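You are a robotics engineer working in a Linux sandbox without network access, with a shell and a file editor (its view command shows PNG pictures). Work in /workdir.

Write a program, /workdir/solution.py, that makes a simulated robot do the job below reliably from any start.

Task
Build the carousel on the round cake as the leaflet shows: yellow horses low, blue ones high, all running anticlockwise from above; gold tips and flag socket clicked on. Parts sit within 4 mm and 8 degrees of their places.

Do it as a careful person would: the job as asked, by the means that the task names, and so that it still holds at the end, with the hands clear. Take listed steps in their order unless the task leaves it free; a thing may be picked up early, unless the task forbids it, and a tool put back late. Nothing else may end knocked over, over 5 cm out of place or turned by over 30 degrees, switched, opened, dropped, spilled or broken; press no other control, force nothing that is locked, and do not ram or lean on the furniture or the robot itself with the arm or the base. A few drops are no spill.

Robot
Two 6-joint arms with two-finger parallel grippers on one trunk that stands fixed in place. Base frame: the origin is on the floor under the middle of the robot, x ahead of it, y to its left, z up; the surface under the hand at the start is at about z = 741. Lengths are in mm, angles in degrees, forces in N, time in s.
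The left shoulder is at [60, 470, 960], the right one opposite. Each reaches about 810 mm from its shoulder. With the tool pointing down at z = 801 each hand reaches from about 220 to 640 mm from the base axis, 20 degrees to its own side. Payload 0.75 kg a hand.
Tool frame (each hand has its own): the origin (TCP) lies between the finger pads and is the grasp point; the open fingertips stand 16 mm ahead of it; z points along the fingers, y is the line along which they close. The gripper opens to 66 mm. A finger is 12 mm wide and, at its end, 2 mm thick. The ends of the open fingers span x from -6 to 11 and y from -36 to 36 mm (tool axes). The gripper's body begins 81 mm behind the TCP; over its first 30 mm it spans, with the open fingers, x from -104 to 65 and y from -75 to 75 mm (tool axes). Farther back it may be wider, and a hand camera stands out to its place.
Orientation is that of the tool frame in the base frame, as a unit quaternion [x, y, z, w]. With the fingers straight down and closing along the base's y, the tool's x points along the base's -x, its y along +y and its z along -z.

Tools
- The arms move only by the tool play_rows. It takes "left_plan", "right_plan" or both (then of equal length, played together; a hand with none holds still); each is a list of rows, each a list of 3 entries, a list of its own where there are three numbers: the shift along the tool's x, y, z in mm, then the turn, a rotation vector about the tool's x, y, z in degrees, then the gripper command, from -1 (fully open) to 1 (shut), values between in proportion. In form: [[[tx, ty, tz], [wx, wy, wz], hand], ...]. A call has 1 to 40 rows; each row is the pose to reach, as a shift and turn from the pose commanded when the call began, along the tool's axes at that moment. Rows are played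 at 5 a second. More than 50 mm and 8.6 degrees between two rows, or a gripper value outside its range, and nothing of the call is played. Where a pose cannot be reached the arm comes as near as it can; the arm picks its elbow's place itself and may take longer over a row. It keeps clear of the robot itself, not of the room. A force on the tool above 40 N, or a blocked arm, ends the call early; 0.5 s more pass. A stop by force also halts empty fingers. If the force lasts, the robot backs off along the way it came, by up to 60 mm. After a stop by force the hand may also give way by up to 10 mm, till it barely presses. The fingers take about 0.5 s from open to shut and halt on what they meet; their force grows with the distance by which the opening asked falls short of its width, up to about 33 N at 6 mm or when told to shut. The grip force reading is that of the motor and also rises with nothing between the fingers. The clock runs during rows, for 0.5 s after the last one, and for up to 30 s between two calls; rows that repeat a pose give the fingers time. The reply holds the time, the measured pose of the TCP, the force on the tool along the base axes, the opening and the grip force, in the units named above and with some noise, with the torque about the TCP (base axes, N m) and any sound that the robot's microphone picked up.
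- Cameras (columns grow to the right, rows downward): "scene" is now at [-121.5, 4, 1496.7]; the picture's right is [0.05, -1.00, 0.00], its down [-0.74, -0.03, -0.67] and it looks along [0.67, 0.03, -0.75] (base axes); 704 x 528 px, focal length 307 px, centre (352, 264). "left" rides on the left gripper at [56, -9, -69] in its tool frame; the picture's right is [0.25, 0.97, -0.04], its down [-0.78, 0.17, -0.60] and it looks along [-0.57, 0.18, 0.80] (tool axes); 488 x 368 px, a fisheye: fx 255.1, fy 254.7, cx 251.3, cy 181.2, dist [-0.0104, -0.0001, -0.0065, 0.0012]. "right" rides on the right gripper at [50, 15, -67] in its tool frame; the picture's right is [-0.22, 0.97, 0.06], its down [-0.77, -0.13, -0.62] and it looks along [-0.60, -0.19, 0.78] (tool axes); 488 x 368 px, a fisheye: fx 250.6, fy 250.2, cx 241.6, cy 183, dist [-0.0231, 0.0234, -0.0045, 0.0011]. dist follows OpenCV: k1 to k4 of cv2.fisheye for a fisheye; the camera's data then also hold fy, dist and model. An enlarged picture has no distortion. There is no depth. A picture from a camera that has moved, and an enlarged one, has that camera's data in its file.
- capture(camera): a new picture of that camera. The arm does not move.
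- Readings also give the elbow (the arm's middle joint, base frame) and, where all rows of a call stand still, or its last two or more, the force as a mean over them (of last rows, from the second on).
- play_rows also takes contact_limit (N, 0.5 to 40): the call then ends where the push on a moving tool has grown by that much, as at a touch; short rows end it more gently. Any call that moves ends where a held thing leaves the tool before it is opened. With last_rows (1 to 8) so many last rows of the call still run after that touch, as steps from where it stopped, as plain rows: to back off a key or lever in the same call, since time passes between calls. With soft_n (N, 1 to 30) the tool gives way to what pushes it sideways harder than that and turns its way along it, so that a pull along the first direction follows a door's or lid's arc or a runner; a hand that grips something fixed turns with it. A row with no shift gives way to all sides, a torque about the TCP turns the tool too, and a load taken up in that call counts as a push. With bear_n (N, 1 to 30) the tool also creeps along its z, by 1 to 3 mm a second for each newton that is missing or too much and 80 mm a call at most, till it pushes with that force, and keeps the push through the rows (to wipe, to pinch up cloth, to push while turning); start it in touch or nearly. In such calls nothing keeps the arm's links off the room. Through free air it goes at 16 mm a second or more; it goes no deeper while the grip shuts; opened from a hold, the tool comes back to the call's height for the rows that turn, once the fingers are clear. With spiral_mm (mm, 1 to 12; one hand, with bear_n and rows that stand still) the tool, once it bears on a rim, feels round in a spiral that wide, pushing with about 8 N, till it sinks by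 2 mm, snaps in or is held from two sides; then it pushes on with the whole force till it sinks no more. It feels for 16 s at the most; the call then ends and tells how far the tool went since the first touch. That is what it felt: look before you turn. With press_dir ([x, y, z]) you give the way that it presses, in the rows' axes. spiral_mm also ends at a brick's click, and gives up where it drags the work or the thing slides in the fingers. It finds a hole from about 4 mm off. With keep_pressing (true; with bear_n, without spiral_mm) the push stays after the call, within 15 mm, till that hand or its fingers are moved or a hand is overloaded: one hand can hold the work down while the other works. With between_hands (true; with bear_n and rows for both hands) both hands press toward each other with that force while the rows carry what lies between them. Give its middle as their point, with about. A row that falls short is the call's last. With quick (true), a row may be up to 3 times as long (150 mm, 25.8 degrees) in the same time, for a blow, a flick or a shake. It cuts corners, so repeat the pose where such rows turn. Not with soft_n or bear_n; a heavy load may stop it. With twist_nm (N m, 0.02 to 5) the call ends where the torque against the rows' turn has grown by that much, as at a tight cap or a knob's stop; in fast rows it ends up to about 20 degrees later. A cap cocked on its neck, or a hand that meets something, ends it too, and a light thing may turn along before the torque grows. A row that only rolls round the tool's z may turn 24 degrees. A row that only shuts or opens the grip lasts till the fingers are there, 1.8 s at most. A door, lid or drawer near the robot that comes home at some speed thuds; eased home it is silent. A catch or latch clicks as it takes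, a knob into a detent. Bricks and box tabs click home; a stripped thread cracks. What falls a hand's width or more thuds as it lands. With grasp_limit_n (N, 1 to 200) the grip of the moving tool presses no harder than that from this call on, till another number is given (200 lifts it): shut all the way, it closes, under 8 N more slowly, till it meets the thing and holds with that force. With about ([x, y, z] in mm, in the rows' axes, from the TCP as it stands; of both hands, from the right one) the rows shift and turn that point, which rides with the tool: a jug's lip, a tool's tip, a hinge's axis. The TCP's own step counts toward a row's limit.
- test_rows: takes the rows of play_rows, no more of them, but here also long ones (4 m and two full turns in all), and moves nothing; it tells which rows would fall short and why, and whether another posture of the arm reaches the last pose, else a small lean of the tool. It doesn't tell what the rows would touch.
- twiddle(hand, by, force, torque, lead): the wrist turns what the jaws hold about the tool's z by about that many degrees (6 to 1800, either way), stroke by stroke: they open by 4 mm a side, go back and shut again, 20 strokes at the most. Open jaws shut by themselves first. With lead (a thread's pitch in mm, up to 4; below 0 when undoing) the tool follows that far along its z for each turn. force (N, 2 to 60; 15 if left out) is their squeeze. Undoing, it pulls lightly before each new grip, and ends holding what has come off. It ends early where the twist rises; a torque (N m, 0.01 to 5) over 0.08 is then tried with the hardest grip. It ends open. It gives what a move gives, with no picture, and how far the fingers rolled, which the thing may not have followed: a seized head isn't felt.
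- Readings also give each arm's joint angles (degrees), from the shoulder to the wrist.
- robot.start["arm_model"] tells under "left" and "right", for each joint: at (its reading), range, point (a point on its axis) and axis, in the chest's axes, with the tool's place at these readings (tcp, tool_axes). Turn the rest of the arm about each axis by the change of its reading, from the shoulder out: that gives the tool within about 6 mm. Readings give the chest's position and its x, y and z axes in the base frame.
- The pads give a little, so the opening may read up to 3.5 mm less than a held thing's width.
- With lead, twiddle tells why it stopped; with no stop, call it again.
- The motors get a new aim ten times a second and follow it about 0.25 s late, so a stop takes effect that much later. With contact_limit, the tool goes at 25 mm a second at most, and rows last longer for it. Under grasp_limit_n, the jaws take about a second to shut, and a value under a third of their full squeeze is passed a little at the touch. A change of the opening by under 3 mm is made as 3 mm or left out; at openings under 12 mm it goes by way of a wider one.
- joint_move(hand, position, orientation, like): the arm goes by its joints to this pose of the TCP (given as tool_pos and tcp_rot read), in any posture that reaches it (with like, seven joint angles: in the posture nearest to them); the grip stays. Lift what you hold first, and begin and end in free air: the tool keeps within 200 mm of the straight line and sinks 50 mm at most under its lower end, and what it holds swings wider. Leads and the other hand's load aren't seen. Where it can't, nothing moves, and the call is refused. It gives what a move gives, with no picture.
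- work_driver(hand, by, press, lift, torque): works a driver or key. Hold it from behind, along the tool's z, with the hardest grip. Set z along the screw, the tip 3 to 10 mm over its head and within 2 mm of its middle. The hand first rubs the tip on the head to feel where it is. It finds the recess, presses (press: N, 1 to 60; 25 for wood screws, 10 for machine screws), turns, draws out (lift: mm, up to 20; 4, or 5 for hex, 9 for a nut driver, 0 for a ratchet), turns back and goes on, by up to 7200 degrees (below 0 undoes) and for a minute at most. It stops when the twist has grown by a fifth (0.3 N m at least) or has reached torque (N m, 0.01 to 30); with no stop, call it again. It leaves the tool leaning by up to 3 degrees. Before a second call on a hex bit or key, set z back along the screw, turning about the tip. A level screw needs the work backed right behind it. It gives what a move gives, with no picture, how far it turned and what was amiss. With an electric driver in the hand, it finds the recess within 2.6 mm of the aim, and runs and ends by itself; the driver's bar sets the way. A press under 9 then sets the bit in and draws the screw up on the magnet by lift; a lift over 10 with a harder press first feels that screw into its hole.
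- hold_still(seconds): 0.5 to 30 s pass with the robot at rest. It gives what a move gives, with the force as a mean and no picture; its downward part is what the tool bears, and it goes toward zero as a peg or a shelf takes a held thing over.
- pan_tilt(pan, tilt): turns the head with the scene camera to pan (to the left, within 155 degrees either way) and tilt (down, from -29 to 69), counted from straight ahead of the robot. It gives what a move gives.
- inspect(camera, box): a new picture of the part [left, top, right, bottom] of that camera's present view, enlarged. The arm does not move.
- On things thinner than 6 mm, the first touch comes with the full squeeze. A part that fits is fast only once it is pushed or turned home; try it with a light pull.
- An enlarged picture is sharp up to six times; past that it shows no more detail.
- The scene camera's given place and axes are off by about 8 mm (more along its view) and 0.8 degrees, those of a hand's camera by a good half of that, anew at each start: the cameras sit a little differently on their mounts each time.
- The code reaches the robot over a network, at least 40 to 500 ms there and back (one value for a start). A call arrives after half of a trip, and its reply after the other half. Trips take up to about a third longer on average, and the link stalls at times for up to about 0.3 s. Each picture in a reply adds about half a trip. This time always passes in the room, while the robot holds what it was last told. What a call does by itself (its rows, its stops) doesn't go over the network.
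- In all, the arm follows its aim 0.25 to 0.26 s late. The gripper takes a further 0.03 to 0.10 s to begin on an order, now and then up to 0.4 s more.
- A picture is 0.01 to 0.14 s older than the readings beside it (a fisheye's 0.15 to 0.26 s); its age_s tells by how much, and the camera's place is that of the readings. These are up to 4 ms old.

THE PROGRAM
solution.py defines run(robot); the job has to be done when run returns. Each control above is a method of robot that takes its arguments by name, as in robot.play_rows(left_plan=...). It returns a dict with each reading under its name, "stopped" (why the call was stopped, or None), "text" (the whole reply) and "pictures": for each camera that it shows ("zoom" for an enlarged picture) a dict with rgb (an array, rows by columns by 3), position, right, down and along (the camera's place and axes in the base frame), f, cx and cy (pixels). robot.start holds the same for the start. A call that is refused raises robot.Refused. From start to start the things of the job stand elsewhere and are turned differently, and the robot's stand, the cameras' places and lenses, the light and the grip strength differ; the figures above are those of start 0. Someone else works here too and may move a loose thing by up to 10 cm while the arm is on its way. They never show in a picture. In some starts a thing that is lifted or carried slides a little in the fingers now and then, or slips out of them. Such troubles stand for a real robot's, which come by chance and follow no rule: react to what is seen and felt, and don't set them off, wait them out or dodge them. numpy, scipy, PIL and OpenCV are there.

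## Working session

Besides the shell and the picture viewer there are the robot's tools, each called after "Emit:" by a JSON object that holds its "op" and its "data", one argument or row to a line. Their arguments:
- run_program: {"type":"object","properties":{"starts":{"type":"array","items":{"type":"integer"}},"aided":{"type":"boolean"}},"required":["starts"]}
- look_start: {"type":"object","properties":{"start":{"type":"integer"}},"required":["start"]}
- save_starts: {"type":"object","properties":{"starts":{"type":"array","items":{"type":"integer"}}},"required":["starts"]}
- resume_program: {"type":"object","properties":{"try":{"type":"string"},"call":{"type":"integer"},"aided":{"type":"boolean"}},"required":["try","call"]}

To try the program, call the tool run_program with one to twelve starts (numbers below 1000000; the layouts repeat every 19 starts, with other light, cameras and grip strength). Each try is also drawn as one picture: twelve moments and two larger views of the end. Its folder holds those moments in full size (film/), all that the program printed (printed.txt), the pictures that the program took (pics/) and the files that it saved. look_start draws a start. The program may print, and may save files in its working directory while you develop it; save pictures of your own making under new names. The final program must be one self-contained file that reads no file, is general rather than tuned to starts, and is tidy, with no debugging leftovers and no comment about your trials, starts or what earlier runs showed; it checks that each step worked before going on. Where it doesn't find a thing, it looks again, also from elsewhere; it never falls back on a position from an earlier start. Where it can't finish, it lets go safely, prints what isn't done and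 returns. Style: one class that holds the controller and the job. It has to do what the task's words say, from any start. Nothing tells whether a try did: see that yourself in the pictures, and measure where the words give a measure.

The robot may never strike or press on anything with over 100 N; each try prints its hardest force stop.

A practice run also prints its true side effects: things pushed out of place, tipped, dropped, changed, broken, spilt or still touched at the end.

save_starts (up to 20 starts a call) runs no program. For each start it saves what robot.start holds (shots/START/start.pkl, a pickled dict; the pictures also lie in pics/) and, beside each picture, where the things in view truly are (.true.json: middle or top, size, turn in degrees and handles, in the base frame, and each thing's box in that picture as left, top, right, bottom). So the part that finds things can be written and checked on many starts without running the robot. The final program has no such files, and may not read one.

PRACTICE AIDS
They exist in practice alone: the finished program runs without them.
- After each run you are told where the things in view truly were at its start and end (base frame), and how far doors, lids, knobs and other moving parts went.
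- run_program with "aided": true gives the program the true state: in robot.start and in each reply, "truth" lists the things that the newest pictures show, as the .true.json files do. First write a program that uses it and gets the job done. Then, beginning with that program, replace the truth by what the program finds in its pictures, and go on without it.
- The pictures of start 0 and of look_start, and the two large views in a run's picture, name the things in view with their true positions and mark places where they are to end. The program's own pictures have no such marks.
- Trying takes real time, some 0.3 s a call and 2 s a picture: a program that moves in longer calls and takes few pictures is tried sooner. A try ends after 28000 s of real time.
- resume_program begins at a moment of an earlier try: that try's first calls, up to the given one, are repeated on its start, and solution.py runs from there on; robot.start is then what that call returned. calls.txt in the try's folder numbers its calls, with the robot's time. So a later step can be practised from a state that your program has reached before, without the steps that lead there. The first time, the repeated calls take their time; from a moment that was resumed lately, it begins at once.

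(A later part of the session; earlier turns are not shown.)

```bash
cd /workdir; cat src/q_work.py
```

```text
    # ------------------------------------------------------------ taking a part and putting it down

    def settle(self, arm, T, tolerance):
        """Steps toward the pose T, which is that of the held part if there is one, until it is near enough."""
        grasp = arm.grasp if arm.held else np.eye(4)
        for _ in range(5):
            self.step(arm, T @ inv(grasp))
            if norm(difference(T, arm.T @ grasp)[:3] / tolerance) < 1:
                break

    def carry_to(self, arm, T, **options):
        self.step(arm, T @ inv(arm.grasp), **options)

    def in_hand(self, arm, slack):
        """How the held part may be off between the pads; if it slides, it does so downward."""
        pivot = shift(*(arm.T @ PAD)[:3, 3]) @ frame(UP, np.cross(arm.T[:3, 1], UP))
        return freedom([arm.held], pivot, (1.2 * min(slack, 1.5), 0.4, 1.2 * slack), (1.2, 2.5 * slack, 1.2))

    def look_at_part(self, arm, part):
        """Measures a part from close by, and makes sure that no other pose explains the picture better."""
        quality = self.observe([arm], [part], [self.looseness(part)], self.points_of(part), 10)[0, 0]
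        if quality < 0.7 and not part.seated:
            self.parts = without(self.parts, part)
            rivals = self.spot(self.shoot(arm, self.points_of(part), 70), part.kind, True)
            rivals = [rival for rival in rivals if rival.quality > quality + 0.1
                      and (rival.T[:3, 2] @ part.T[:3, 2] < 0.98 or norm(self.middle(rival) - self.middle(part)) > 4)]
            if quality < 0.5 or rivals:
                self.lose(part)
                self.adopt(rivals, 1)
                raise RuntimeError(f"the {part.kind} is not where it was seen")
            self.parts.append(part)

    def look_in_hand(self, arm):
        """Measures how the part sits between the pads; False if it cannot be made out."""
        part, grasp, fits = arm.held, arm.grasp, [(0.55, arm.grasp)]
        for slack in (1, 3, 8):
            quality = self.observe([arm], [part], [self.in_hand(arm, slack)], self.points_of(part), 8 * slack)[0, 0]
            fits.append((quality - (slack - 1) / 70, arm.grasp))
            arm.grasp, part.T = grasp, arm.T @ grasp
            if quality > (0.8 if self.height(part.kind) > 100 else 0.55):
                break
        quality, arm.grasp = max(fits, key=lambda fit: fit[0])
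        part.T = arm.T @ arm.grasp
        return quality > 0.55

    def grip(self, part, reach):
        """Comes down on the part, looking twice, and closes the fingers on it."""
        arm, hold, part.T = reach.arm, reach.hold, reach.T
        arm.hold = self.last_hold = hold
        self.open_to(arm, max(50, hold.width + 10))
        self.travel(arm, self.reading_for(arm, shift(z=HOVER) @ part.T @ hold.T))
        self.look_at_part(arm, part)
        self.open_to(arm, hold.width + 10)
        self.step(arm, shift(z=25) @ part.T @ hold.T)
        self.step(arm, shift(z=6) @ part.T @ hold.T)
        self.look_at_part(arm, part)
        self.settle(arm, part.T @ hold.T, (1.2, 1.2, 1.5))
        self.open_to(arm, 0, grasp_limit_n=SQUEEZE.get(part.kind, 22))
        if arm.opening < 1 or abs(arm.opening + 1.6 - hold.width) > max(3, hold.width / 8):
            self.open_to(arm, hold.width + 10)
            if not part.seated:
                self.lose(part)
            raise RuntimeError(f"the fingers did not close on the {part.kind}")
        arm.held, arm.grasp, arm.least_opening = part, inv(arm.T) @ part.T, max(1, arm.opening - 4)
        arm.grasp[1, 3] -= (arm.grasp @ hold.T @ PAD)[1, 3]

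    def take(self, part, reach):
        self.grip(part, reach)
        part.mouth, part.askew, part.mishaps = None, False, 0
        self.step(reach.arm, shift(z=HOVER) @ reach.arm.T, learn=False)

    def let_go(self, arm):
        arm.held = None
        self.open_to(arm, arm.hold.width + 10)
        self.withdraw(arm)

    def present_hold(self, arm):
        """The hold as it was planned or, if the part has slid far in the fingers, as it is."""
        slide = difference(arm.grasp @ arm.hold.T @ PAD, PAD)
        if norm(slide / [4, 4, 4, 6, 6, 6]) < 1:
            return arm.hold
        return Record(T=inv(arm.grasp), width=arm.hold.width, cost=0)

    def put_down(self, arm, at_seat):
        """Sets the held part down on a free spot, if possible on one from which it can go on to its seat."""
        part, hold, best = arm.held, self.present_hold(arm), Record(cost=np.inf)
        for site in self.stages(part, at_seat)[0]:
            site.drops = (0, 4, 10, 20)
            reach = self.best_reach(arm, hold, site)
            reach.cost += min(site.onward, 200) + getattr(reach, "drop", 0)
            best = min(best, reach, key=lambda choice: choice.cost)
        require(best.cost < np.inf, f"there is no free spot for the {part.kind}")
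        T = shift(z=best.drop) @ best.T
        self.travel(arm, self.reading_for(arm, shift(z=30) @ T @ inv(arm.grasp)))
        self.look_in_hand(arm)
        self.carry_to(arm, shift(z=8) @ T)
        self.carry_to(arm, shift(z=-1.5) @ T, learn=False, stride=3)
        part.T = shift(*(part.T - T)[:2, 3]) @ best.T
        self.let_go(arm)

    # ------------------------------------------------------------ fitting a part

    def top_of(self, part):
        return apply(part.T, UP * max(piece.points[:, 2].max() for piece in part.pieces))

    def sway(self, seat, slack):
        """How a seat's guide may be off. The canopy hides the column's top, so that stays as it was last seen."""
        guide, scope = seat.guide.part, 0.15 if seat.kind == "canopy" else 1
        tall = self.top_of(guide)[2] > self.cake.T[2, 3] + 20
        lean, lift = (1.0, slack ** 2) if tall else (0.2, 1)
        return freedom([guide], shift(*guide.T[:2, 3], self.cake.T[2, 3] - 15),
                       0.4 * scope * np.array([1, 1, lift]), (lean * scope, lean * scope, 0))

    def look_at_joint(self, seat, reach):
        """Measures the held part and its guide. Gives the part's foot as seen from the guide's top."""
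        arm, part, guide = reach.arm, reach.arm.held, seat.guide.part
        eyes = [arm, self.other(arm)] + [None] * (reach.blind or seat.kind in ("column", "pole", "canopy"))
        for slack, views_needed in ((1, 2), (3, 1)):
            points = np.r_[[self.top_of(guide) - 10 * UP], self.points_of(part)[self.skins[part.kind][:, 2] < 55]]
            qualities = self.observe(eyes, [part, guide], [self.in_hand(arm, slack), self.sway(seat, slack)], points, 10 * slack)
            if sum(qualities[0] > 0.55) >= views_needed and (qualities[1].max() > 0.55 or part.T[2, 3] < self.top_of(guide)[2]):
                return part.T[:3, 3] - self.top_of(guide)
        raise RuntimeError(f"the {part.kind} could not be made out over its place")

    def over(self, seat, reach, gap):
        """The pose of the held part with its foot so far above its guide's top: upright, as far as the arm allows."""
        arm, upright = reach.arm, pose(reach.T[:3, :3], self.top_of(seat.guide.part) + gap * UP)
        as_planned = difference(upright @ reach.hold.T, upright @ inv(arm.grasp)) * [0, 0, 0, 1, 1, 1]
        leaning = [nudged(upright, as_planned * share) for share in np.linspace(0, 1, 5)]
        return next((T for T in leaning if joint_room(joints_for(arm.hand, T @ inv(arm.grasp))) > 0), leaning[-1])

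    def near_over(self, seat, reach, gap):
        """Like over, but a slight lean is left as it is, since turning the hand unsettles the arm."""
        goal = self.over(seat, reach, gap)
        lean = difference(reach.arm.held.T, goal) * [0, 0, 0, 1, 1, 1]
        allowed = 2 if self.height(seat.kind) < 38 or seat.kind == "flag" else 0.6
        return nudged(goal, lean * allowed / max(norm(lean), allowed))

    def engage(self, seat, reach):
        """Lines the part up with its guide and lowers it until it has entered; a tight fit only has to be centred.

        After two misses it tries a little to the side."""
        arm, misses, waits, lowered = reach.arm, 0, 0, False
        while misses < 6 and waits < 10:
            aim = circle(1.3 * (misses > 1), 0, 90 * misses)
            offset = self.look_at_joint(seat, reach) - aim
            aside, gap = norm(offset[:2]), offset[2]
            if seat.kind in CLICKED and (self.clicked or aside < 4 and gap < -1.5 or lowered and aside < 1.3):
                return
            if aside < 2 and gap < -3.2 or aside < 4.5 and gap < -4.5:
                return
            if lowered and (gap > -1.5 or aside > 2):
                self.carry_to(arm, self.near_over(seat, reach, 8), learn=False)
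                misses, waits, lowered = misses + 1, 0, False
                continue
            lowered = lowered or aside < 0.7 + 0.07 * waits and gap < 7.5
            if lowered:
                self.carry_to(arm, shift(*aim) @ self.near_over(seat, reach, -6.5), learn=False, stride=3)
            else:
                self.settle(arm, shift(*aim) @ self.near_over(seat, reach, 4.5), (0.7, 0.7, 5))
            waits += 1
        raise RuntimeError(f"the {seat.kind} would not go in")

    def lower(self, arm, start, end):
        """Slides the held part down its guide, a stretch at a time, as long as it follows."""
        for share in np.linspace(0, 1, int(abs(start - end)[2, 3] / 25) + 2)[1:]:
            goal = nudged(start, difference(end, start) * share)
            self.carry_to(arm, goal, learn=False, stride=4)
            require((arm.held.T - goal)[2, 3] < 8, f"the {arm.held.kind} stuck on its way down")

    def thread_canopy(self, seat, reach):
        """Brings the canopy's holes over the tops of the poles, however these lean, and lowers it on to them.

        If a pole catches beside its hole, the canopy is stirred round until the pole has found it."""
        arm, tops = reach.arm, np.array([self.top_of(other.part) for other in self.seats if other.kind == "pole"])
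        level = pose(reach.T[:3, :3], [*reach.T[:2, 3], tops[:, 2].mean()])

        def placed(x):
            return nudged(level, np.r_[x[:2], 0, 0, 0, x[2]])

        best = least_squares(lambda x: np.r_[cdist(tops, apply(placed(x), RINGS * self.scale)).min(1) ** 2, x[:2]], np.zeros(3)).x
        self.lower(arm, arm.held.T, shift(z=8) @ placed(best))
        self.look_at_joint(seat, reach)
        self.settle(arm, shift(z=4) @ placed(best), (1, 1, 3))
        down = shift(z=-8) @ placed(best) @ inv(arm.grasp)
        for offsets in [[], *(circle(radius, 1, range(0, 361, 60)) for radius in (2, 3, 4))]:
            for offset in [*offsets, (0, 0, 0)]:
                self.step(arm, shift(*offset) @ down, learn=False, stride=3)
            self.look_at_joint(seat, reach)
            if apply(arm.held.T, RINGS * self.scale)[:, 2].max() < level[2, 3] - 3:
                self.step(arm, shift(z=9 + (reach.T - level)[2, 3]) @ down, learn=False, stride=3)
                return

    def watch(self, arm, target, radius, tool_poses=(), dip=22):
        """Takes a free hand to where it sees the target."""
        post = self.lookout(arm, target, radius, tool_poses, dip)
        if post is None or self.route(arm, post) is None:
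            self.clear_hands()
            post = self.lookout(arm, target, radius, tool_poses, dip)
        require(post is not None, f"the {arm.hand} hand found no place to look from")
        self.open_to(arm, 66)
        self.travel(arm, post)

    def insert(self, seat, reach, end):
        arm, self.clicked = reach.arm, False
        self.engage(seat, reach)
        if seat.kind in CLICKED:
            self.press(arm)
            require(self.clicked or self.look_at_joint(seat, reach)[2] < -1.5, f"the {seat.kind} did not click on")
        elif seat.kind == "canopy":
            self.thread_canopy(seat, reach)
        else:
            self.lower(arm, self.over(seat, reach, -6.5), end)

    def fit(self, seat, reach):
        """Brings the held part to its seat while the other hand watches."""
        arm, part, mark = reach.arm, reach.arm.held, self.top_of(seat.guide.part)
        end = shift(z=reach.drop + 1) @ reach.T
        stops = [T @ inv(arm.grasp) for T in (self.over(seat, reach, 4), self.over(seat, reach, 50), end)]
        target, radius = (mark - 50 * UP, 90) if seat.kind == "canopy" else (mark, 8)
        self.watch(self.other(arm), target, radius, stops, 35 if seat.kind in ("column", "pole", "flag") else 22)
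        if reach.blind:
            self.observe([self.other(arm), None], [seat.guide.part], [self.sway(seat, 1)], mark - 10 * UP, 30)
        self.travel(arm, self.reading_for(arm, self.over(seat, reach, 15) @ inv(arm.grasp)))
        try:
            self.insert(seat, reach, end)
        except RuntimeError:
            if arm.held:
                raise
            self.parts.append(self.lost.pop())  # What slips out here may well have dropped into its seat.
        part.T = seat.T = reach.T
        part.seated, seat.part, seat.checked = True, part, False
        self.let_go(arm)

    # ------------------------------------------------------------ checking

    def check_seat(self, seat):
        """Measures a part that was just fitted, if need be from other places. If it is not there, the seat is empty."""
        part = seat.part
        for slack in (1, 2, 6):
            part.T = seat.T
            eyes = self.arms + [None] * (slack > 1)
            if self.observe(eyes, [part], [self.looseness(part, slack)], self.points_of(part), 8 * slack).max() > 0.6:
                seat.checked = True
                return
            if slack == 1:
                self.clear_hands()
                for arm in self.arms:
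                    self.watch(arm, self.middle(part), 15)
        seat.part = None
        self.lose(part)
        raise RuntimeError(f"the {seat.kind} is not in its place")

    def review(self):
        """Measures all that stands on the cake, with the head and the free hands."""
        parts = [seat.part for seat in self.seats if seat.part]
        eyes = [arm for arm in self.arms if not arm.held]
        for arm in eyes:
            self.watch(arm, self.cake.T[:3, 3] + 40 * UP, 110)
        self.observe([*eyes, None], parts, [self.looseness(part) for part in parts], np.concatenate(list(map(self.points_of, parts))), 5)
        self.clear_hands()

    def sits_badly(self, seat):
        error = difference(seat.part.T, seat.T)
        return error[2] > 4.5 or not is_round(seat.kind) and abs(error[5]) > 5.5

    def correct(self, seat):
        """Takes hold of a part that sits badly, and presses it home or turns it right."""
        part, right = seat.part, seat.T @ inv(seat.part.T)
        site = self.site_of_part(part, self.maps(part, seat.guide.part))
        reaches = [reach for reach in self.reaches(seat.kind, site)
                   if reach.cost < np.inf and self.ease(reach.arm, right @ reach.T @ reach.hold.T, reach.hold, site) < np.inf]
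        require(reaches, f"no hand can set the {seat.kind} right")
        reach = min(reaches, key=lambda choice: choice.cost)
        self.grip(part, reach)
        self.clicked, seat.checked, reach.T = False, False, right @ reach.T
        try:
            if seat.kind in CLICKED:
                self.press(reach.arm)
            elif seat.kind == "canopy":
                self.thread_canopy(seat, reach)
            else:
                self.carry_to(reach.arm, shift(z=1) @ reach.T, learn=False, stride=3)
        finally:
            self.let_go(reach.arm)

    # ------------------------------------------------------------ the job

    def advance(self, seat):
        """Takes a part and fits it, or puts it down where it can be taken in a better way."""
        if not any(arm.held for arm in self.arms):
            self.survey()
            if self.missing(seat.kind):
                self.search(seat.kind)
            self.take(*self.choose(seat))
        arm = next(arm for arm in self.arms if arm.held)
        seen, site = self.look_in_hand(arm), self.site_of_seat(seat)
        reach = self.best_reach(arm, self.present_hold(arm), site)
        patience = 2 * seen + 1 if self.rests(seat.kind, False, 90) else 4 * seen + 1
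        if reach.cost < np.inf and arm.held.mishaps < patience:
            arm.held.mishaps += 1
            self.fit(seat, reach)
        else:
            self.put_down(arm, self.costs(seat.kind, [site])[0])

    def fill(self, seat):
        """Works on a seat until its part is seen to sit well. A part that stays a little off is left so."""
        self.setbacks = corrections = 0
        for _ in range(24):
            try:
                if seat.part and not seat.checked:
                    self.check_seat(seat)
                if seat.part and (corrections == 3 or not self.sits_badly(seat)):
                    return
                for arm in self.arms:
                    if arm.held:
                        self.look_in_hand(arm)
                self.clear_hands()
                self.follow_cake()
                if seat.part:
                    corrections += 1
                    self.correct(seat)
                    continue
                self.advance(seat)
            except (RuntimeError, self.robot.Refused) as trouble:
                print(f"{seat.kind}: {trouble}")
                self.setbacks += 1
                self.last_hold.cost += 2
                if self.setbacks == 9:
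                    break
        raise RuntimeError(f"the {seat.kind} could not be fitted")

    def inspect_and_mend(self):
        """Looks over what has been built, and sets right what has been knocked out of true."""
        for self.setbacks in range(3):
            try:
                self.clear_hands()
                self.follow_cake()
                self.review()
                break
            except (RuntimeError, self.robot.Refused) as trouble:
                print(f"review: {trouble}")
        for seat in self.seats:
            if seat.part:
                self.fill(seat)

    def prepare(self):
        self.calibrate()
        self.build_models()
        self.find_boards()
        self.list_seats()

    def assemble(self):
        for seat in self.seats:
            if seat.kind == "canopy" and not seat.part:
                self.inspect_and_mend()
            self.fill(seat)
        self.inspect_and_mend()

    def leave(self):
        """Puts down what is still held and takes the hands away."""
        for _ in range(3):
            try:
                self.clear_hands()
                for arm in self.arms:
                    if arm.held:
                        self.put_down(arm, 0)
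                        self.clear_hands()
                return
            except (RuntimeError, self.robot.Refused) as trouble:
                print(f"leaving: {trouble}")

    def build(self):
        try:
            self.prepare()
            self.assemble()
        except (RuntimeError, self.robot.Refused) as trouble:
            print(f"Giving up: {trouble}.")
        if not self.seats:
            print("Not done: nothing has been built.")
            return
        self.leave()
        faults = [f"a {seat.kind} {'sits badly' if seat.part else 'is not fitted'}"
                  for seat in self.seats if not seat.part or self.sits_badly(seat)]
        print(f"Not done: {'; '.join(faults)}." if faults else "The carousel is built.")
```

```bash
cd /workdir; cat src/p_plan.py src/n_travel.py
```

```text
    # ------------------------------------------------------------ planning

    def height(self, kind):
        return 2 * self.middles[kind][2]

    def list_seats(self):
        """The places of all parts in the leaflet's order; each rests on or in the guide."""
        def seat(kind, guide, T, z, entry):
            return Record(kind=kind, guide=guide, T=T @ shift(z=z), entry=entry - z, part=None)

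        def hole(T, *pieces):
            return Record(part=Record(T=T, pieces=resized(pieces, self.scale)))

        centre = self.cake.T
        spots = [centre @ turn("z", 90 * k) @ shift(POLE_CIRCLE * self.scale) @ turn("z", 90) for k in range(4)]
        spots.sort(key=lambda T: -norm(T[:3, 3] - SHOULDER["left"]))
        # The flag points 45 degrees clockwise of a blue horse; either pair may be blue, so it is laid toward the right arm.
        toward = [pose(T[:3, :3], centre[:3, 3]) @ turn("z", -90) for T in spots]
        first = max((0, 1), key=lambda k: abs((toward[k] @ turn("z", -45))[:3, 0] @ (centre[:3, 3] - SHOULDER["right"])))
        blue, to_blue = (first, 3 - first), toward[first]
        pole_top = self.height("pole") - HOLE_DEPTH * self.scale
        pin_top = self.height("column") - HOLE_DEPTH * self.scale
        level = CANOPY_LEVEL * self.scale
        column = seat("column", hole(centre, bore(7.95, 0)), centre, -HOLE_DEPTH * self.scale, 0)
        poles = [seat("pole", hole(T, bore(3.15, 0), bore(5.8, 0, "white")), T, -HOLE_DEPTH * self.scale, 0) for T in spots]
        spacers = [seat("tall spacer" if k in blue else "short spacer", poles[k], spots[k], 0, pole_top) for k in range(4)]
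        horses = [seat("blue horse" if k in blue else "yellow horse", poles[k], spots[k], self.height(spacers[k].kind), pole_top)
                  for k in sorted(range(4), key=blue.count)]
        canopy = seat("canopy", column, to_blue, level, pin_top)
        tips = [seat("tip", pole, T, pole_top - TIP_DEPTH * self.scale, pole_top) for pole, T in zip(poles, spots)]
        socket = seat("socket", column, centre, level + self.height("canopy"), pin_top)
        top = level + self.height("canopy") + self.height("socket")
        flag = seat("flag", socket, to_blue @ turn("z", -45), top - FLAG_DEPTH * self.scale, top)
        self.seats = [column, *poles, *spacers, *horses, canopy, *tips, socket, flag]

    def ease(self, arm, T, hold, site):
        """The cost of having the open hand at the pose T: the less room, the more."""
        room = joint_room(joints_for(arm.hand, T)) if T[2, 2] < 0.1 and abs(T[2, 1]) < 0.3 else -1
        if room < 0:
            return np.inf
        palm = clearance(site.maps.palm, apply(T, arm.palm_skin))
        if palm < 4.5:
            return np.inf
        fingers = clearance(site.maps.fingers, apply(T, np.r_[self.finger_points(hold.width), self.finger_points(hold.width + 10)]))
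        room = min(room, joint_room(joints_for(arm.hand, shift(z=site.rise) @ T)))
        if fingers < 1.5 or room < 0:
            return np.inf
        return 5 / fingers + 12 / palm + 10 / (room + 3)

    def maps(self, *touched):
        return Record(palm=self.space(), fingers=self.space(touched, True))

    def site_of_part(self, part, maps=None):
        """A site is where a hand takes or leaves a part: in any of the poses, coming down from so far above."""
        return Record(poses=alike_poses(part.kind, part.T, self.height(part.kind)), rise=HOVER, drops=(0,),
                      maps=maps or self.maps(part), mark=self.middle(part), blind_cost=4)

    def site_of_seat(self, seat):
        """What slides freely into its seat may be let go early; what is pressed has to be seen well."""
        poses = alike_poses(seat.kind, seat.T, 0) + [seat.T @ turn("z", 180)] * (seat.kind == "flag")
        drops = np.arange(0, seat.entry - 12, 6) if seat.kind.split()[-1] in ("pole", "spacer", "horse") else (0,)
        return Record(poses=poses, rise=seat.entry + 15, drops=drops, maps=self.maps(seat.guide.part),
                      mark=self.top_of(seat.guide.part), blind_cost=20 if seat.kind in CLICKED else 7)

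    def is_blind(self, arm, T, site):
        """Whether the part or something else hides the site's mark from the hand's camera, on the way down to the pose T."""
        eye = (shift(z=site.rise - 15) @ T @ arm.mount)[:3, 3]
        return unit(eye - site.mark)[2] > 0.93 or clearance(site.maps.fingers, np.linspace(site.mark, eye, 30)[6:]) < 3

    def best_reach(self, arm, hold, site):
        """The cheapest of a site's poses for this hold: its cost, the pose, and how far above it the hand has to stop."""
        best = Record(arm=arm, hold=hold, cost=np.inf)
        for T in site.poses:
            if self.ease(arm, shift(z=site.drops[-1]) @ T @ hold.T, hold, site) < best.cost:
                for drop in site.drops:
                    cost = drop / 10 + (drop / 35) ** 3
                    if cost > best.cost:
                        break
                    cost += self.ease(arm, shift(z=drop) @ T @ hold.T, hold, site)
                    blind = cost < best.cost and self.is_blind(arm, T @ hold.T, site)
                    if cost + blind * site.blind_cost < best.cost:
                        best.cost, best.T, best.drop, best.blind = cost + blind * site.blind_cost, T, drop, blind
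        best.cost += hold.cost / 2
        return best

    def reaches(self, kind, site):
        """For each arm and each hold, the best way to reach a part at the site."""
        return [self.best_reach(arm, hold, site) for arm in self.arms for hold in self.holds[kind]]

    def costs(self, kind, sites):
        return np.array([[reach.cost for reach in self.reaches(kind, site)] for site in sites])

    def free_spots(self, part):
        """Roomy level spots on the boards and on the table between them, rather those that both arms reach.

        Spots along the edges of the boards are added, since there a hand can come in low."""
        heights = height_map(without(self.parts, part) + self.pegs + self.lost[-3:], self.ground)
        corners = np.concatenate([cells_of(apply(board.T, board.pieces[0].points)) for board in self.boards])
        between = cv2.fillConvexPoly(np.zeros(MAP_SIZE, np.uint8), cv2.convexHull(np.int32(corners[:, ::-1])), 1)
        level = (heights < np.minimum(self.floor, self.levels[-1]) + 0.5) & (ndimage.morphological_gradient(heights, 3) < 0.5)
        room = ndimage.distance_transform_edt(level) * CELL * between
        places = np.moveaxis(np.indices(MAP_SIZE), 0, -1) * CELL + MAP_CORNER
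        far = np.max([norm(places - shoulder[:2], axis=2) for shoulder in SHOULDER.values()], 0)
        merit = (np.minimum(room, 25 if is_round(part.kind) else 45) + 60 - far / 25) * (room > 14)
        spots = []
        while len(spots) < 8 and merit.max() > 0:
            cell = np.unravel_index(merit.argmax(), merit.shape)
            spots.append(np.r_[places[cell], self.floor[cell]])
            merit[norm(places - places[cell], axis=2) < 70] = 0
        rim = (BOARD_SHAPE[0].points.max(0) * self.scale - [15, 15, 0]) * np.clip(circle(1.5, 0, range(0, 360, 30)), -1, 1)
        edges = np.concatenate([apply(board.T, rim) for board in self.boards])
        return spots + [spot for spot in edges if room[tuple(cells_of(spot))] > 10 and self.height(part.kind) < 38]

    def stages(self, part, at_seat):
        """Sites at which a part can be put down for another hold, each with the cost of the way on to the seat.

        at_seat holds each hold's cost at the seat; the same with such stops on the way is given too."""
        maps, sites = self.maps(part), []
        rests = self.rests(part.kind, False, 20)
        if not rests or not is_upright(part.T):
            rests += self.rests(part.kind, True, 45)
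        for spot, rest in product(self.free_spots(part), rests):
            T = shift(*spot - apply(rest, self.middles[part.kind]) * [1, 1, 0]) @ rest
            points = apply(T, self.skins[part.kind]) + 0.5 * UP
            under = self.ground[tuple(cells_of(points + 4 * unit(points - spot)).T)]
            if np.ptp(under) < 1 and clearance(maps.fingers, points) >= 6:
                sites.append(self.site_of_part(self.new_part(part.kind, T), maps))
        if not sites:
            return [], at_seat
        costs, onward = self.costs(part.kind, sites), at_seat
        for _ in range(3):
            from_sites = (costs + onward).min(1) + 10
            onward = np.minimum(at_seat, (costs + from_sites[:, None]).min(0))
        for site, cost in zip(sites, from_sites):
            site.onward = cost
        return sites, onward

    def choose(self, seat):
        """The loose part for a seat and the way to take it, such that its fellows suit the other seats."""
        parts = self.loose(seat.kind)
        require(parts, f"no {seat.kind} was found")
        seats = [other for other in self.seats if other.kind == seat.kind and not other.part][:len(parts)]
        takes = [self.reaches(seat.kind, self.site_of_part(part)) for part in parts]
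        at_parts = np.array([[reach.cost for reach in row] for row in takes])
        at_seats = self.costs(seat.kind, map(self.site_of_seat, seats))
        k = linear_sum_assignment(np.minimum((at_seats[:, None] + at_parts).min(2), 60))[1][0]
        totals = at_parts[k] + at_seats[0]
        if totals.min() > 16:
            k = k if at_parts[k].min() < np.inf else at_parts.min(1).argmin()
            totals = at_parts[k] + self.stages(parts[k], at_seats[0])[1]
        require(totals.min() < np.inf, f"no hand can bring the {seat.kind} to its place")
        return parts[k], takes[k][totals.argmin()]

    def lookout(self, arm, target, radius, tool_poses, dip):
        """The posture from which a hand sees round the target best, past the other hand at these poses.

        After a setback the choice is varied. Gives None if there is no such posture."""
        worker, maps, chance = self.other(arm), self.space(), np.random.default_rng(self.setbacks)
        worker_postures = [joints_for(worker.hand, T) for T in tool_poses] + [worker.q]
        blockers = [part for part in self.parts if part is not worker.held and norm((part.T[:3, 3] - target)[:2]) > radius + 4]
        blockers += [Record(T=T, pieces=self.hand_body(worker).pieces) for T in tool_poses[:1]]
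        points = target + np.concatenate([circle(radius, z, range(0, 360, 60)) for z in (-4, 2, 8)])
        options = []
        for swing, slope, distance in product(range(-60, 61, 15), (12, 22, 32, 44, 56), radius + np.array([150, 190, 240, 300])):
            azimuth = bearing(target - SHOULDER[arm.hand]) + swing
            T = self.looking(arm, target, azimuth, slope, distance)
            q = joints_for(arm.hand, T)
            if joint_room(q) > 2:
                cost = abs(swing) / 150 + ((slope - dip) / 25) ** 2 + distance / 150 + min(self.setbacks, 3) * chance.random()
                cost += sum(4 * np.cos(np.radians(azimuth - bearing(target - (W @ worker.mount)[:3, 3]))) ** 4 for W in tool_poses[:1])
                options.append(Record(cost=cost, T=T, q=q))
        best = Record(cost=np.inf, q=None)
        for option in sorted(options, key=lambda option: option.cost):
            if (option.cost < best.cost and clearance(maps, apply(option.T, np.r_[arm.palm_skin, self.finger_points(66)])) > 10
                    and all(self.gap_between_arms(arm, option.q, q) > ARM_GAP for q in worker_postures)):
                option.cost += 8 * hidden((option.T @ arm.mount)[:3, 3], points, blockers).mean()
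                best = min(best, option, key=lambda choice: choice.cost)
        return best.q
    # ------------------------------------------------------------ travelling

    def hand_body(self, arm):
        return Record(T=arm.T, pieces=finger_shape(arm.opening) + arm.palm)

    def finger_points(self, opening):
        one = self.finger_skin + [0, opening / 2, 0]
        return np.r_[one, one * [1, -1, 1]]

    def other(self, arm):
        return self.arms[arm is self.arms[0]]

    def space(self, left_out=(), for_fingers=False):
        """The maps of free space, leaving out what is held and the given parts. Fingers may come close to the ground."""
        things = without(self.parts + self.pegs, *left_out, *(arm.held for arm in self.arms))
        if for_fingers:
            return np.maximum(with_margins(height_map(things, 0)), self.ground[..., None] - 1.5)
        return with_margins(height_map(things, self.ground))

    def arm_points(self, arm, q):
        _, elbow, wrist, _ = links(arm.hand, q)
        return np.r_[apply(true_pose(arm.hand, q, arm.flaws), self.moving_points(arm)[::13]), np.linspace(elbow[:3, 3], wrist[:3, 3], 10)]

    def gap_between_arms(self, arm, q, other_q):
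        return cdist(self.arm_points(arm, q), self.arm_points(self.other(arm), other_q)).min()

    def moving_points(self, arm):
        """The skin of the hand and of what it holds, in the tool's frame."""
        points = np.r_[arm.palm_skin, self.finger_points(arm.opening)]
        return np.r_[points, apply(arm.grasp, self.skins[arm.held.kind])] if arm.held else points

    def route(self, arm, goal):
        """Postures that lead to the goal: up as far as needed, across, and down."""
        maps, points, other = self.space(), self.moving_points(arm), self.other(arm).q
        least_gap = min(ARM_GAP, self.gap_between_arms(arm, arm.q, other)) - 8

        def room(q):
            return clearance(maps, apply(true_pose(arm.hand, q, arm.flaws), points))

        def apart(q):
            return self.gap_between_arms(arm, q, other) > least_gap

        def ladder(q, slant):
            rungs, T = [q], tool_pose(arm.hand, q)
            direction = unit(UP + slant[0] * circle(-1, 0, q[0]) + slant[1] * circle(1, 0, q[0] + 90))
            for height in range(20, 300, 20):
                rung = joints_for(arm.hand, within_reach(arm.hand, shift(*height * direction) @ T))
                rung = np.clip(rung, np.minimum(JOINT_LOW, q), np.maximum(JOINT_HIGH, q))
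                if abs(rung - rungs[-1]).max() > 30 or room(rung) < min(room(q), 6) or not apart(rung):
                    break
                rungs.append(rung)
            return rungs

        for slant in [(0, 0), (1, 0), (0.5, 1), (0.5, -1), (4, 0)] if apart(goal) else []:
            up, down = ladder(arm.q, slant), ladder(goal, slant)
            choices = sorted(product(range(len(up)), range(len(down))), key=sum)
            for margin, by_way_of, (i, j) in product((13.5, 9), ([], [PARKED]), choices):
                corners = [up[i], *by_way_of, down[j]]
                way = np.concatenate([np.linspace(a, b, int(max(abs(b - a) / [1.2, 1.2, 1.5, 4, 4, 6])) + 2)
                                      for a, b in zip(corners, corners[1:])])
                if all(room(q) >= margin for q in [*corners, *way[::6], *way]) and all(map(apart, way[::2])):
                    return up[1:i + 1] + by_way_of + down[j::-1]
        return None

    def travel(self, arm, goal):
        arm.bias = np.zeros(6)
        way = self.route(arm, goal)
        require(way, f"the {arm.hand} arm found no free way")
        self.glide(arm, way)
        require(abs(arm.q - goal).max() < 4, f"the {arm.hand} arm did not arrive")

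    def withdraw(self, arm):
        """Lifts the hand straight up until it is clear of everything."""
        maps, points = self.space(), apply(arm.T, self.moving_points(arm))
        rise = 0
        while clearance(maps, points + rise * UP) < 9 and joint_room(joints_for(arm.hand, shift(z=rise + 5) @ arm.T)) > -3:
            rise += 5
        if rise:
            self.step(arm, shift(z=rise) @ arm.T, learn=False, stride=8)

    def clear_hands(self):
        """Takes both arms out of the work and out of the head's view."""
        for arm in self.arms:
            self.withdraw(arm)
        for arm in sorted(self.arms, key=lambda arm: self.route(arm, PARKED) is None):
            if arm.command is not PARKED:
                way = self.route(arm, PARKED)
                require(way, f"the {arm.hand} arm found no way back")
                arm.bias = np.zeros(6)
                self.glide(arm, way)
                self.park(arm)

    def build_models(self):
        self.shapes = {kind: resized(pieces, self.scale) for kind, pieces in SHAPES.items()}
        self.skins = {kind: skin(pieces, 4) for kind, pieces in self.shapes.items()}
        self.middles = {kind: (points.min(0) + points.max(0)) / 2 for kind, points in self.skins.items()}
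        self.holds = {kind: holds_of(kind, self.scale) for kind in KIT}
        self.finger_skin = skin(finger_shape(0)[1:], 5)
        for arm in self.arms:
            arm.palm = palm_shape(arm.mount)
            arm.palm_skin = skin(arm.palm, 8)
        self.cake.pieces = resized(CAKE_SHAPE, self.scale)
        self.table = self.cake.T[2, 3] - CAKE_HEIGHT * self.scale
```

```bash
cd /workdir; cat src/c_shapes.py src/d_fit.py src/e_room.py
```

```text
# ---------------------------------------------------------------- shapes: lists of coloured convex pieces

def solid(colour, points):
    hull = ConvexHull(points)
    return Record(colour=colour, points=hull.points[hull.vertices], planes=np.unique(hull.equations.round(4), axis=0))


def lathe(colour, *profile, sides=32):
    """A round piece from (radius, height) pairs."""
    return solid(colour, np.concatenate([circle(r, z, np.arange(sides) * 360 / sides) for r, z in profile]))


def slab(colour, thickness, *corners):
    """A flat upright piece from (x, height) pairs."""
    return solid(colour, [(x, side * thickness / 2, z) for x, z in corners for side in (-1, 1)])


def block(colour, xs, ys, zs):
    return solid(colour, list(product(xs, ys, zs)))


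def bore(radius, place, colour="dark"):
    """The mouth of an upright hole, or a ring round it: it is seen from above and hides nothing."""
    return Record(colour=colour, points=circle(radius, 0.0, np.arange(0, 360, 15)) + place, planes=None)


def resized(pieces, scale):
    return [Record(colour=p.colour, points=p.points * scale, planes=None if p.planes is None else p.planes * [1, 1, 1, scale])
            for p in pieces]


# Body, neck, head, ear, tail and legs, each between two discs (x, height, radius); the horse runs along x.
HORSE_LIMBS = [((-11.5, 17.9, 8.6), (10.5, 17.7, 8.5)), ((12, 22, 6.1), (18.7, 33.6, 4.9)), ((17.9, 36, 4), (26.6, 30.2, 4.1)),
               ((16, 39.2, 1.6), (15.3, 42.7, 1.5)), ((-18, 21.7, 2.7), (-25.6, 22.6, 2.7)), ((-25.6, 22.6, 2.7), (-28.5, 14, 2.7)),
               ((-13.2, 12, 2.7), (-17, 5.4, 2.8)), ((-17, 5.4, 2.7), (-23.7, 2.8, 2.8)),
               ((13.8, 13.5, 2.8), (20.9, 10.5, 2.9)), ((20.9, 10.5, 2.7), (21.9, 3.6, 2.7))]
# How far a fallen horse is pitched when it rests on its nose, its tail, its back or its head.
HORSE_TUMBLES = (77, -67, -155, 141)


def horse_shape(colour):
    limbs = [np.concatenate([circle(r, 0, np.arange(0, 360, 30))[:, :2] + (x, z) for x, z, r in discs]) for discs in HORSE_LIMBS]
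    return [slab(colour, 12.3, *corners) for corners in limbs] + [lathe(colour, (6, 0), (6, 29)), bore(3.6, (0, 0, 28.5))]


def spacer_shape(colour, height):
    return [lathe(colour, (7.6, 0), (8.1, 0.5), (8.1, height - 0.5), (7.6, height)), bore(3.6, (0, 0, height - 0.5))]


SHAPES = {
    "column": [lathe("white", (6, 0), (7.6, 3), (7.6, 33.6)), lathe("striped", (13.5, 33.6), (13.5, 125)),
               lathe("white", (3.8, 125), (3.8, 176), (2.2, 179.6))],
    "pole": [lathe("gold", (1.4, 0), (2.85, 2.8), (2.85, 139.7), (1.4, 142.5), sides=24)],
    "short spacer": spacer_shape("orange", 13.3),
    "tall spacer": spacer_shape("purple", 32.3),
    "yellow horse": horse_shape("yellow"),
    "blue horse": horse_shape("blue"),
    "canopy": [lathe("pink", (75.7, 0), (75.7, CANOPY_DISC), sides=48), lathe("striped", (49, CANOPY_DISC), (13.3, 26)),
               lathe("white", (13.3, 26), (13.3, 41.8)), bore(4.6, (0, 0, 41.5)), *[bore(4.2, ring + CANOPY_DISC * UP) for ring in RINGS]],
    "tip": [lathe("gold", (7.55, 0), (7.55, 7.8), (7.1, 12.3), (2.85, 16.15))],
    "socket": [lathe("gold", (12.35, 0), (12.35, 15.2)), lathe("gold", (8.5, 15.2), (8.5, 29.8), (8, 30.4)), bore(2.1, (0, 0, 29.9))],
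    "flag": [lathe("white", (0.8, 0), (1.65, 2), (1.65, 33.3), sides=16),
             *[slab("red", 4.5, (-8.5, z), (12.9, z), (8.2, 43.3), (-8.5, 43.3)) for z in (33.2, 53.4)]],
}

FINGER = np.array([*product((-2.5, 7.5), (0, 1.8), [16]), *product((-29.7, 28.5), [7.4], [-60]), *product((-22.5, 21), [31.5], [-51]),
                   *product((-20, 20), (8, 31.5), [-81])])
HAND_BLOCKS = [((-20, 20), (-74, 74), (-102, -79)), ((-38, 22), (-32, 32), (-140, -88)),
               ((-110, -38), (-22, 22), (-140, -99)), ((-25, 25), (-30, 30), (-225, -140))]


def finger_shape(opening):
    return [solid("glossy", (FINGER + [0, opening / 2, 0]) * [1, side, 1]) for side in (-1, 1)]


def palm_shape(mount):
    """The hand behind the fingers, and its small camera on a stalk."""
    y = 13 * np.sign(mount[1, 3])
    camera = apply(pose(mount[:3, :3], (53, y, -82)), list(product((-9, 9), repeat=3)))
    return [block("dark", *sides) for sides in HAND_BLOCKS + [((20, 48), (y - 5, y + 5), (-94, -80))]] + [solid("dark", camera)]


CAKE_SHAPE = [lathe("mint", (100, -CAKE_HEIGHT), (100, -1.5)), lathe("white", (116, -CAKE_HEIGHT), (116, 12 - CAKE_HEIGHT))]
STAND_SHAPE = [block("dark", (-100, 188), (-620, 620), (0, 838)),
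               *[solid("dark", lathe("dark", (105, -900), (105, 60)).points + place) for place in SHOULDER.values()]]
# The hands stay out of the room beside the robot, and out of that behind the cake, where the leaflet leans.
SIDES_SHAPE = [block("dark", (-100, 1000), (690 * side, 900 * side), (0, 1400)) for side in (-1, 1)]
BACKDROP_SHAPE = [slab("dark", 660, (150, 0), (220, 320), (800, 320), (800, 0))]

BOARD_SHAPE = [block("wood", (-137.7, 137.7), (-114, 114), (-BOARD_HEIGHT, 0))]
BOARD_ROWS = (-85.5, -28.5, 28.5, 85.5)
# Of the left and the right board: the holes that parts stand in, and the pegs (x, y, height).
BOARD_HOLES = ([("pole", 109.4, y) for y in BOARD_ROWS], [("column", -52.3, 80.7), ("flag", -52.3, -80.7)])
BOARD_PEGS = ([(38, y, 9) for y in BOARD_ROWS] + list(product((-34, -104.5), (-57, 57), [16])), [])
BOARD_HOLE_DEPTH = 19.2

# How many there are of each part; the large ones come first, since they explain most of a picture.
KIT = {"column": 1, "canopy": 1, "pole": 4, "flag": 1, "blue horse": 2, "yellow horse": 2, "socket": 1,
       "tall spacer": 2, "short spacer": 2, "tip": 4}
# These two are much alike from afar; hues, and how much they speak against each.
LOOKALIKES = {"short spacer": ((-75, -64), (0.6, 0)), "tip": ((-67, -56), (0, 0.6))}


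def is_round(kind):
    return "horse" not in kind and kind != "flag"


# ---------------------------------------------------------------- fitting shapes to the outlines in pictures

# Hue (the bearing of the first two tones), its spread, and the saturations at which a colour begins and is certain.
HUES = {"gold": (-82, 17, 0.25, 1.0), "yellow": (-84, 8, 0.2, 0.9), "orange": (-60, 6, 0.35, 1.1), "wood": (-62, 6, 0.08, 0.4),
        "red": (-12, 8, 0.3, 0.9), "pink": (24, 10, 0.08, 0.45), "purple": (57, 8, 0.15, 0.55), "blue": (140, 8, 0.1, 0.45)}
NEIGHBOUR_HUES = {"gold": "orange", "orange": "gold"}
NEAREST_SIGHT = 25


def share_of(colour, tones):
    """From 0 to 1: how surely these tones are of that colour."""
    hue, spread, begins, certain = HUES[colour]
    c, s = np.cos(np.radians(hue)), np.sin(np.radians(hue))
    along, across = c * tones[..., 0] + s * tones[..., 1], c * tones[..., 1] - s * tones[..., 0]
    tint = along - 2.5 * np.maximum(abs(across) - 0.08 - np.radians(spread) * along, 0)
    if colour == "pink":  # Glaring light bleaches it.
        tint = tint * np.interp(tones[..., 2], (5.35, 5.52), (1, 3))
    return np.clip((tint - begins) / (certain - begins), 0, 1)


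def crossed(piece, eye, points, margin, beyond):
    """Which lines from the eye to the points (or on past them) run through the piece, grown by the margin."""
    height = piece.planes[:, :3] @ eye + piece.planes[:, 3] - margin
    slope = (points - eye) @ piece.planes[:, :3].T + 1e-9
    t = -height / slope
    enters, leaves = np.where(slope < 0, t, 0).max(1), np.where(slope > 0, t, np.inf).min(1)
    return np.maximum(enters, NEAREST_SIGHT / norm(points - eye, axis=1)) < np.minimum(leaves, np.inf if beyond else 1)


def hidden(eye, points, bodies, margin=0.7):
    covered = np.zeros(len(points), bool)
    for body in bodies:
        back = inv(body.T)
        for piece in body.pieces:
            if piece.planes is not None:
                covered |= crossed(piece, apply(back, eye), apply(back, points), margin, False)
    return covered


def outline(view, body, others):
    """The visible points of a body's outline (in its own frame), their outward normals and their colours."""
    eye = apply(inv(body.T), view.T[:3, 3])
    spacing = np.clip(0.6 * view.f / norm(eye), 2.5, 6)
    found = []
    for piece in body.pieces:
        corners = project(view, apply(body.T, piece.points))
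        loop = cv2.convexHull(corners.astype(np.float32), returnPoints=False)[:, 0]
        sides = corners[np.roll(loop, -1)] - corners[loop]
        ends = np.r_[0, np.cumsum(norm(sides, axis=1) + 1e-6)]
        side, t = np.divmod(np.interp(np.arange(0, ends[-1], spacing), ends, np.arange(len(ends))), 1)
        side = side.astype(int)
        points = piece.points[loop[side]] * (1 - t[:, None]) + piece.points[np.roll(loop, -1)[side]] * t[:, None]
        seen = in_picture(view, project(view, apply(body.T, points)), 4)
        is_bore = piece.planes is None
        if is_bore:
            seen &= unit(eye - points)[:, 2] > 0.2
        for other in body.pieces:
            if other is not piece and other.planes is not None:
                seen[seen] = ~crossed(other, eye, points[seen], -0.7 if is_bore else 0.3, not is_bore)
        found.append((points[seen], unit(sides[side[seen], ::-1] * [1, -1]), np.full(seen.sum(), piece.colour)))
    points, normals, colours = (np.concatenate(column) for column in zip(*found))
    places = apply(body.T, points)
    # The body's foot shows against what it stands on.
    places[:, 2] = np.maximum(places[:, 2], min(apply(body.T, piece.points)[:, 2].min() for piece in body.pieces) + 1.5)
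    seen = ~hidden(view.T[:3, 3], places, without(others, body))
    return points[seen], normals[seen], colours[seen]


def edge_scores(view, pixels, normals, colours, reach, depths):
    """Along each normal, from -reach to reach: how much each pixel looks like the edge, and the bare gradient.

    The colours are compared at so many pixels from the edge, on either side."""
    lines = pixels[:, None] + np.arange(-reach - 10, reach + 11)[:, None] * normals[:, None]
    rgb = np.mean([sample(view.rgb, lines + k * normals[:, None, ::-1] * [1, -1]) for k in (-1.2, 0, 1.2)], 0)
    gradient = norm(np.gradient(rgb, axis=1) / ndimage.maximum_filter1d(rgb, 9, axis=1), axis=2)[:, 10:-10]
    tones = tones_of(ndimage.uniform_filter1d(rgb, 3, axis=1))
    fits = np.zeros_like(gradient)
    for colour, depth in product(set(colours), depths):
        mine = colours == colour
        a, b = tones[mine, 10 - depth:-10 - depth], tones[mine, 10 + depth:depth - 10]
        if colour in ("dark", "glossy"):
            fit = np.maximum((b[..., 2] - a[..., 2]) / 0.3, 0.7 * (colour == "glossy"))
        elif colour in HUES:
            fit = (share_of(colour, a) - share_of(colour, b)) / 0.25
        else:
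            fit = np.clip(2 - norm(a[..., :2], axis=2) / 0.25, 0, 1) * np.clip(0.8 + a[..., 2] - b[..., 2], 0.75, 1)
            if colour == "striped":
                fit = np.maximum(fit, (share_of("pink", a) - share_of("pink", b)) / 0.25)
        fits[mine] = np.maximum(fits[mine], np.clip(fit, 0, 1) if depth == depths[0] else np.clip(fit, 0.22, 0.6))
    return fits * gradient ** 2 / (gradient ** 2 + 0.06 ** 2), gradient


def freedom(things, pivot, mm, degrees):
    """The things may be off, all together, by about so much along and about the pivot's axes."""
    return Record(things=things, pivot=pivot, spread=np.r_[np.broadcast_to(mm, 3), np.broadcast_to(degrees, 3)])


def sensitivity(trace, freedoms):
    """How many pixels each outline point moves outward for one spread of each freedom."""
    view = trace.view
    world = apply(trace.body.T, trace.points)
    X = apply(inv(view.T), world)
    pull = np.c_[trace.normals, -np.sum(trace.normals * X[:, :2], 1) / X[:, 2]] * view.f / X[:, 2:] @ view.T[:3, :3].T
    columns = []
    for free in freedoms:
        sign = any(thing is trace.body for thing in free.things) - any(thing is view for thing in free.things)
        axes = free.pivot[:3, :3]
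        columns.append(sign * free.spread * np.c_[pull @ axes, np.radians(np.cross(world - free.pivot[:3, 3], pull)) @ axes])
    return np.hstack(columns)


def best_displacement(scores, J):
    """Searches, coarse to fine, for the motion of the outline that lays it best on the scored edges."""
    rng = np.random.default_rng(0)
    U, size, _ = np.linalg.svd(J, full_matrices=False)
    # The few points that alone tell of a motion, like the end of a rod, are heard more often.
    leverage = U ** 2 @ (size > 5) + 1 / len(U)
    chosen = np.searchsorted(np.cumsum(leverage), (np.arange(160) + 0.5) / 160 * leverage.sum())
    modes, scores = (U * size)[chosen, :6], scores[chosen]
    reach, rows = scores.shape[1] // 2, np.arange(len(scores))
    best, root = np.zeros(6), 1.3 * np.eye(6)
    for count in (3000, 1500, 800, 500, 400, 400):
        blur = max(0.8, 0.22 * np.sqrt(np.mean(np.sum((modes @ root) ** 2, 1))))
        field = ndimage.gaussian_filter1d(ndimage.maximum_filter1d(scores, 2 * int(blur) + 1, axis=1), blur, axis=1)
        field[:, [0, -1]] = 0
        tries = best + np.r_[np.zeros((1, 6)), rng.standard_normal((count, 6))] @ root.T
        columns = np.clip(np.rint(tries @ modes.T).astype(int) + reach, 0, 2 * reach)
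        elite = tries[np.argsort(0.004 * np.sum(tries ** 2, 1) - field[rows, columns].mean(1))[:30]]
        best, root = elite[0], np.linalg.cholesky(1.3 * np.cov(elite.T) + 1e-6 * np.eye(6))
    return (U * size)[:, :6] @ best


def trace_outline(view, body, others, freedoms, search):
    """Pairs a body's outline with the edges of a picture: near by, or after a search through its freedoms."""
    points, normals, colours = outline(view, body, others)
    trace = Record(view=view, body=body, points=points, normals=normals, count=len(points), weights=np.zeros(len(points)), quality=0.0)
    if len(points) < 12:
        return trace
    pixels = project(view, apply(body.T, points))
    pixels_per_mm = view.f / np.mean(apply(inv(view.T) @ body.T, points)[:, 2])
    trace.noise = np.hypot(0.35, 0.08 * pixels_per_mm)
    window = 1.2 + 1.5 * trace.noise
    J = sensitivity(trace, freedoms) if search else np.zeros((1, 1))
    reach = int(min(3 * norm(J, axis=1).max() + 2 * window + 2, 160))
    scores, gradient = edge_scores(view, pixels, normals, colours, reach, [2] + [depth for depth in (5, 9) if depth < 1.5 * pixels_per_mm])
    expected = best_displacement(scores, J) if search else np.zeros(len(points))
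    scores = scores * (gradient == ndimage.maximum_filter1d(gradient, 3, axis=1))
    scores = scores * np.exp(-0.5 * ((np.arange(-reach, reach + 1) - expected[:, None]) / window) ** 2)
    edge = np.clip(np.argmax(scores * np.sqrt(gradient), 1), 1, 2 * reach - 1)
    trace.weights = np.clip(scores[np.arange(len(edge)), edge] / 0.25 - 0.4, 0, 1)
    trace.levels = np.sum(pixels * normals, 1) + edge - reach + crest(gradient, edge)
    trace.quality = trace.weights.mean()
    return trace


def misfit_of(trace):
    return np.sum(project(trace.view, apply(trace.body.T, trace.points)) * trace.normals, 1) - trace.levels


def fit_outlines(pairs, freedoms, others, enough=0.4):
    """Moves bodies and views within their freedoms until the outlines of the (view, body) pairs lie on edges.

    Gives the traces, each with its quality from 0 to 1, and the covariance of the freedoms in spreads."""
    origins = [(thing, thing.T) for free in freedoms for thing in free.things]
    x = np.zeros(6 * len(freedoms))
    for search in (True, False, False):
        traces = [trace_outline(view, body, others, freedoms, search) for view, body in pairs]
        for tolerance in (100, 4, 2) if search else (2, 1.5):
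            information, slope = np.eye(len(x)), x.copy()
            for trace in traces:
                if trace.quality > enough:
                    misfit, J = misfit_of(trace), sensitivity(trace, freedoms)
                    weights = trace.weights / (1 + (misfit / (tolerance * trace.noise)) ** 2)
                    weights = weights / trace.noise ** 2 / max(1, trace.count / 40)
                    # The whole outline may be seen a little too wide or too narrow.
                    weighted = J * weights[:, None] - np.outer(weights, weights @ J) / (weights.sum() + 2 / trace.noise ** 2)
                    information += weighted.T @ J
                    slope += weighted.T @ misfit
            x -= np.linalg.solve(information, slope)
            for thing, T in origins:
                thing.T = T
            for free, step in zip(freedoms, x.reshape(-1, 6)):
                for thing in free.things:
                    thing.T = free.pivot @ nudged(np.eye(4), step * free.spread) @ inv(free.pivot) @ thing.T
    return traces, inv(information)


def silhouette(view, body, shade):
    """The body painted into an empty picture; shade(piece) gives each piece's value."""
    image = np.zeros(view.size[::-1], np.float32)
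    for piece in body.pieces:
        corners = cv2.convexHull(np.float32(project(view, apply(body.T, piece.points))))
        cv2.fillConvexPoly(image, np.int32(np.clip(corners, -1e4, 1e4) * 8), float(shade(piece)), shift=3)
    return image


def best_overlay(view, share, body, colour, reach):
    """The shift in pixels at which the painted body is most like the map of a colour, and how like it is."""
    support = cv2.dilate(silhouette(view, body, lambda piece: 1), np.ones((9, 9), np.uint8))
    x, y, width, height = cv2.boundingRect(np.uint8(support))
    if min(width, height) < 10:
        return 0.0, np.zeros(2)
    painted = silhouette(view, body, lambda piece: {colour: 1, "striped": 0.4, "dark": 0.6}.get(piece.colour, 0))
    weights = support[y:y + height, x:x + width] / support.sum()
    painted = painted[y:y + height, x:x + width] - np.sum(painted * support) / support.sum()
    window = np.pad(share, reach)[y:y + height + 2 * reach, x:x + width + 2 * reach]
    both, mean, square = (cv2.matchTemplate(a, b, cv2.TM_CCORR)
                          for a, b in ((window, weights * painted), (window, weights), (window ** 2, weights)))
    likeness = both / np.sqrt(np.sum(weights * painted ** 2) * (square - mean ** 2 + 0.02) + 1e-9)
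    _, best, _, place = cv2.minMaxLoc(likeness)
    return best, np.array(place) - reach


# ---------------------------------------------------------------- free space, as a map of heights

CELL, MAP_CORNER, MAP_SIZE = 1.5, np.array([-60.0, -800.0]), np.array([680, 1070])
MARGINS = (0, 1.5, 3, 4.5, 6, 9, 13.5)
ARM_GAP = 50


def skin(pieces, spacing):
    """Points spread over the surface of the pieces."""
    found = []
    for piece in pieces:
        if piece.planes is not None:
            for triangle in piece.points[ConvexHull(piece.points).simplices]:
                n = int(1.5 * norm(triangle - triangle[[1, 2, 0]], axis=1).max() / spacing) + 1
                found.append(np.array([(i, j, n - i - j) for i in range(n + 1) for j in range(n + 1 - i)]) / n @ triangle)
    points = np.concatenate([piece.points for piece in pieces] + found)
    return points[np.unique(np.floor(points / spacing), axis=0, return_index=True)[1]]


def cells_of(points):
    return np.clip(np.rint((points[..., :2] - MAP_CORNER) / CELL).astype(int), 0, MAP_SIZE - 1)


def height_map(bodies, ground):
    """The ground's heights with the bodies standing on it."""
    heights = np.array(np.broadcast_to(ground, MAP_SIZE), np.float32, order="C")
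    for body in bodies:
        for piece in body.pieces:
            if piece.planes is None:
                continue
            cells = cells_of(apply(body.T, piece.points))
            window = tuple(slice(low, high + 1) for low, high in zip(cells.min(0), cells.max(0)))
            x, y = (index * CELL + corner for index, corner in zip(np.ogrid[window], MAP_CORNER))
            bottom, top = -np.inf, np.inf
            for a, b, c, d in piece.planes @ inv(body.T):
                if c < 0:
                    bottom = np.maximum(bottom, (a * x + b * y + d) / (1e-6 - c))
                else:
                    top = np.minimum(top, -(a * x + b * y + d) / (1e-6 + c))
            heights[window] = np.maximum(heights[window], np.where(top >= bottom, top, 0))
    return heights


def with_margins(heights):
    """One map for each of the MARGINS, with everything grown by that much."""
    discs = [np.uint8(norm(patch(margin, CELL), axis=2) <= margin + 0.3) for margin in MARGINS]
    return np.dstack([cv2.dilate(heights, disc) + margin for disc, margin in zip(discs, MARGINS)])


def clearance(maps, points):
    """The widest margin that all the points keep; below zero where they are inside something."""
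    i, j = cells_of(points).T
    kept = np.sum(np.all(maps[i, j] < points[:, 2:], 0))
    return MARGINS[kept - 1] if kept else -1.0
```

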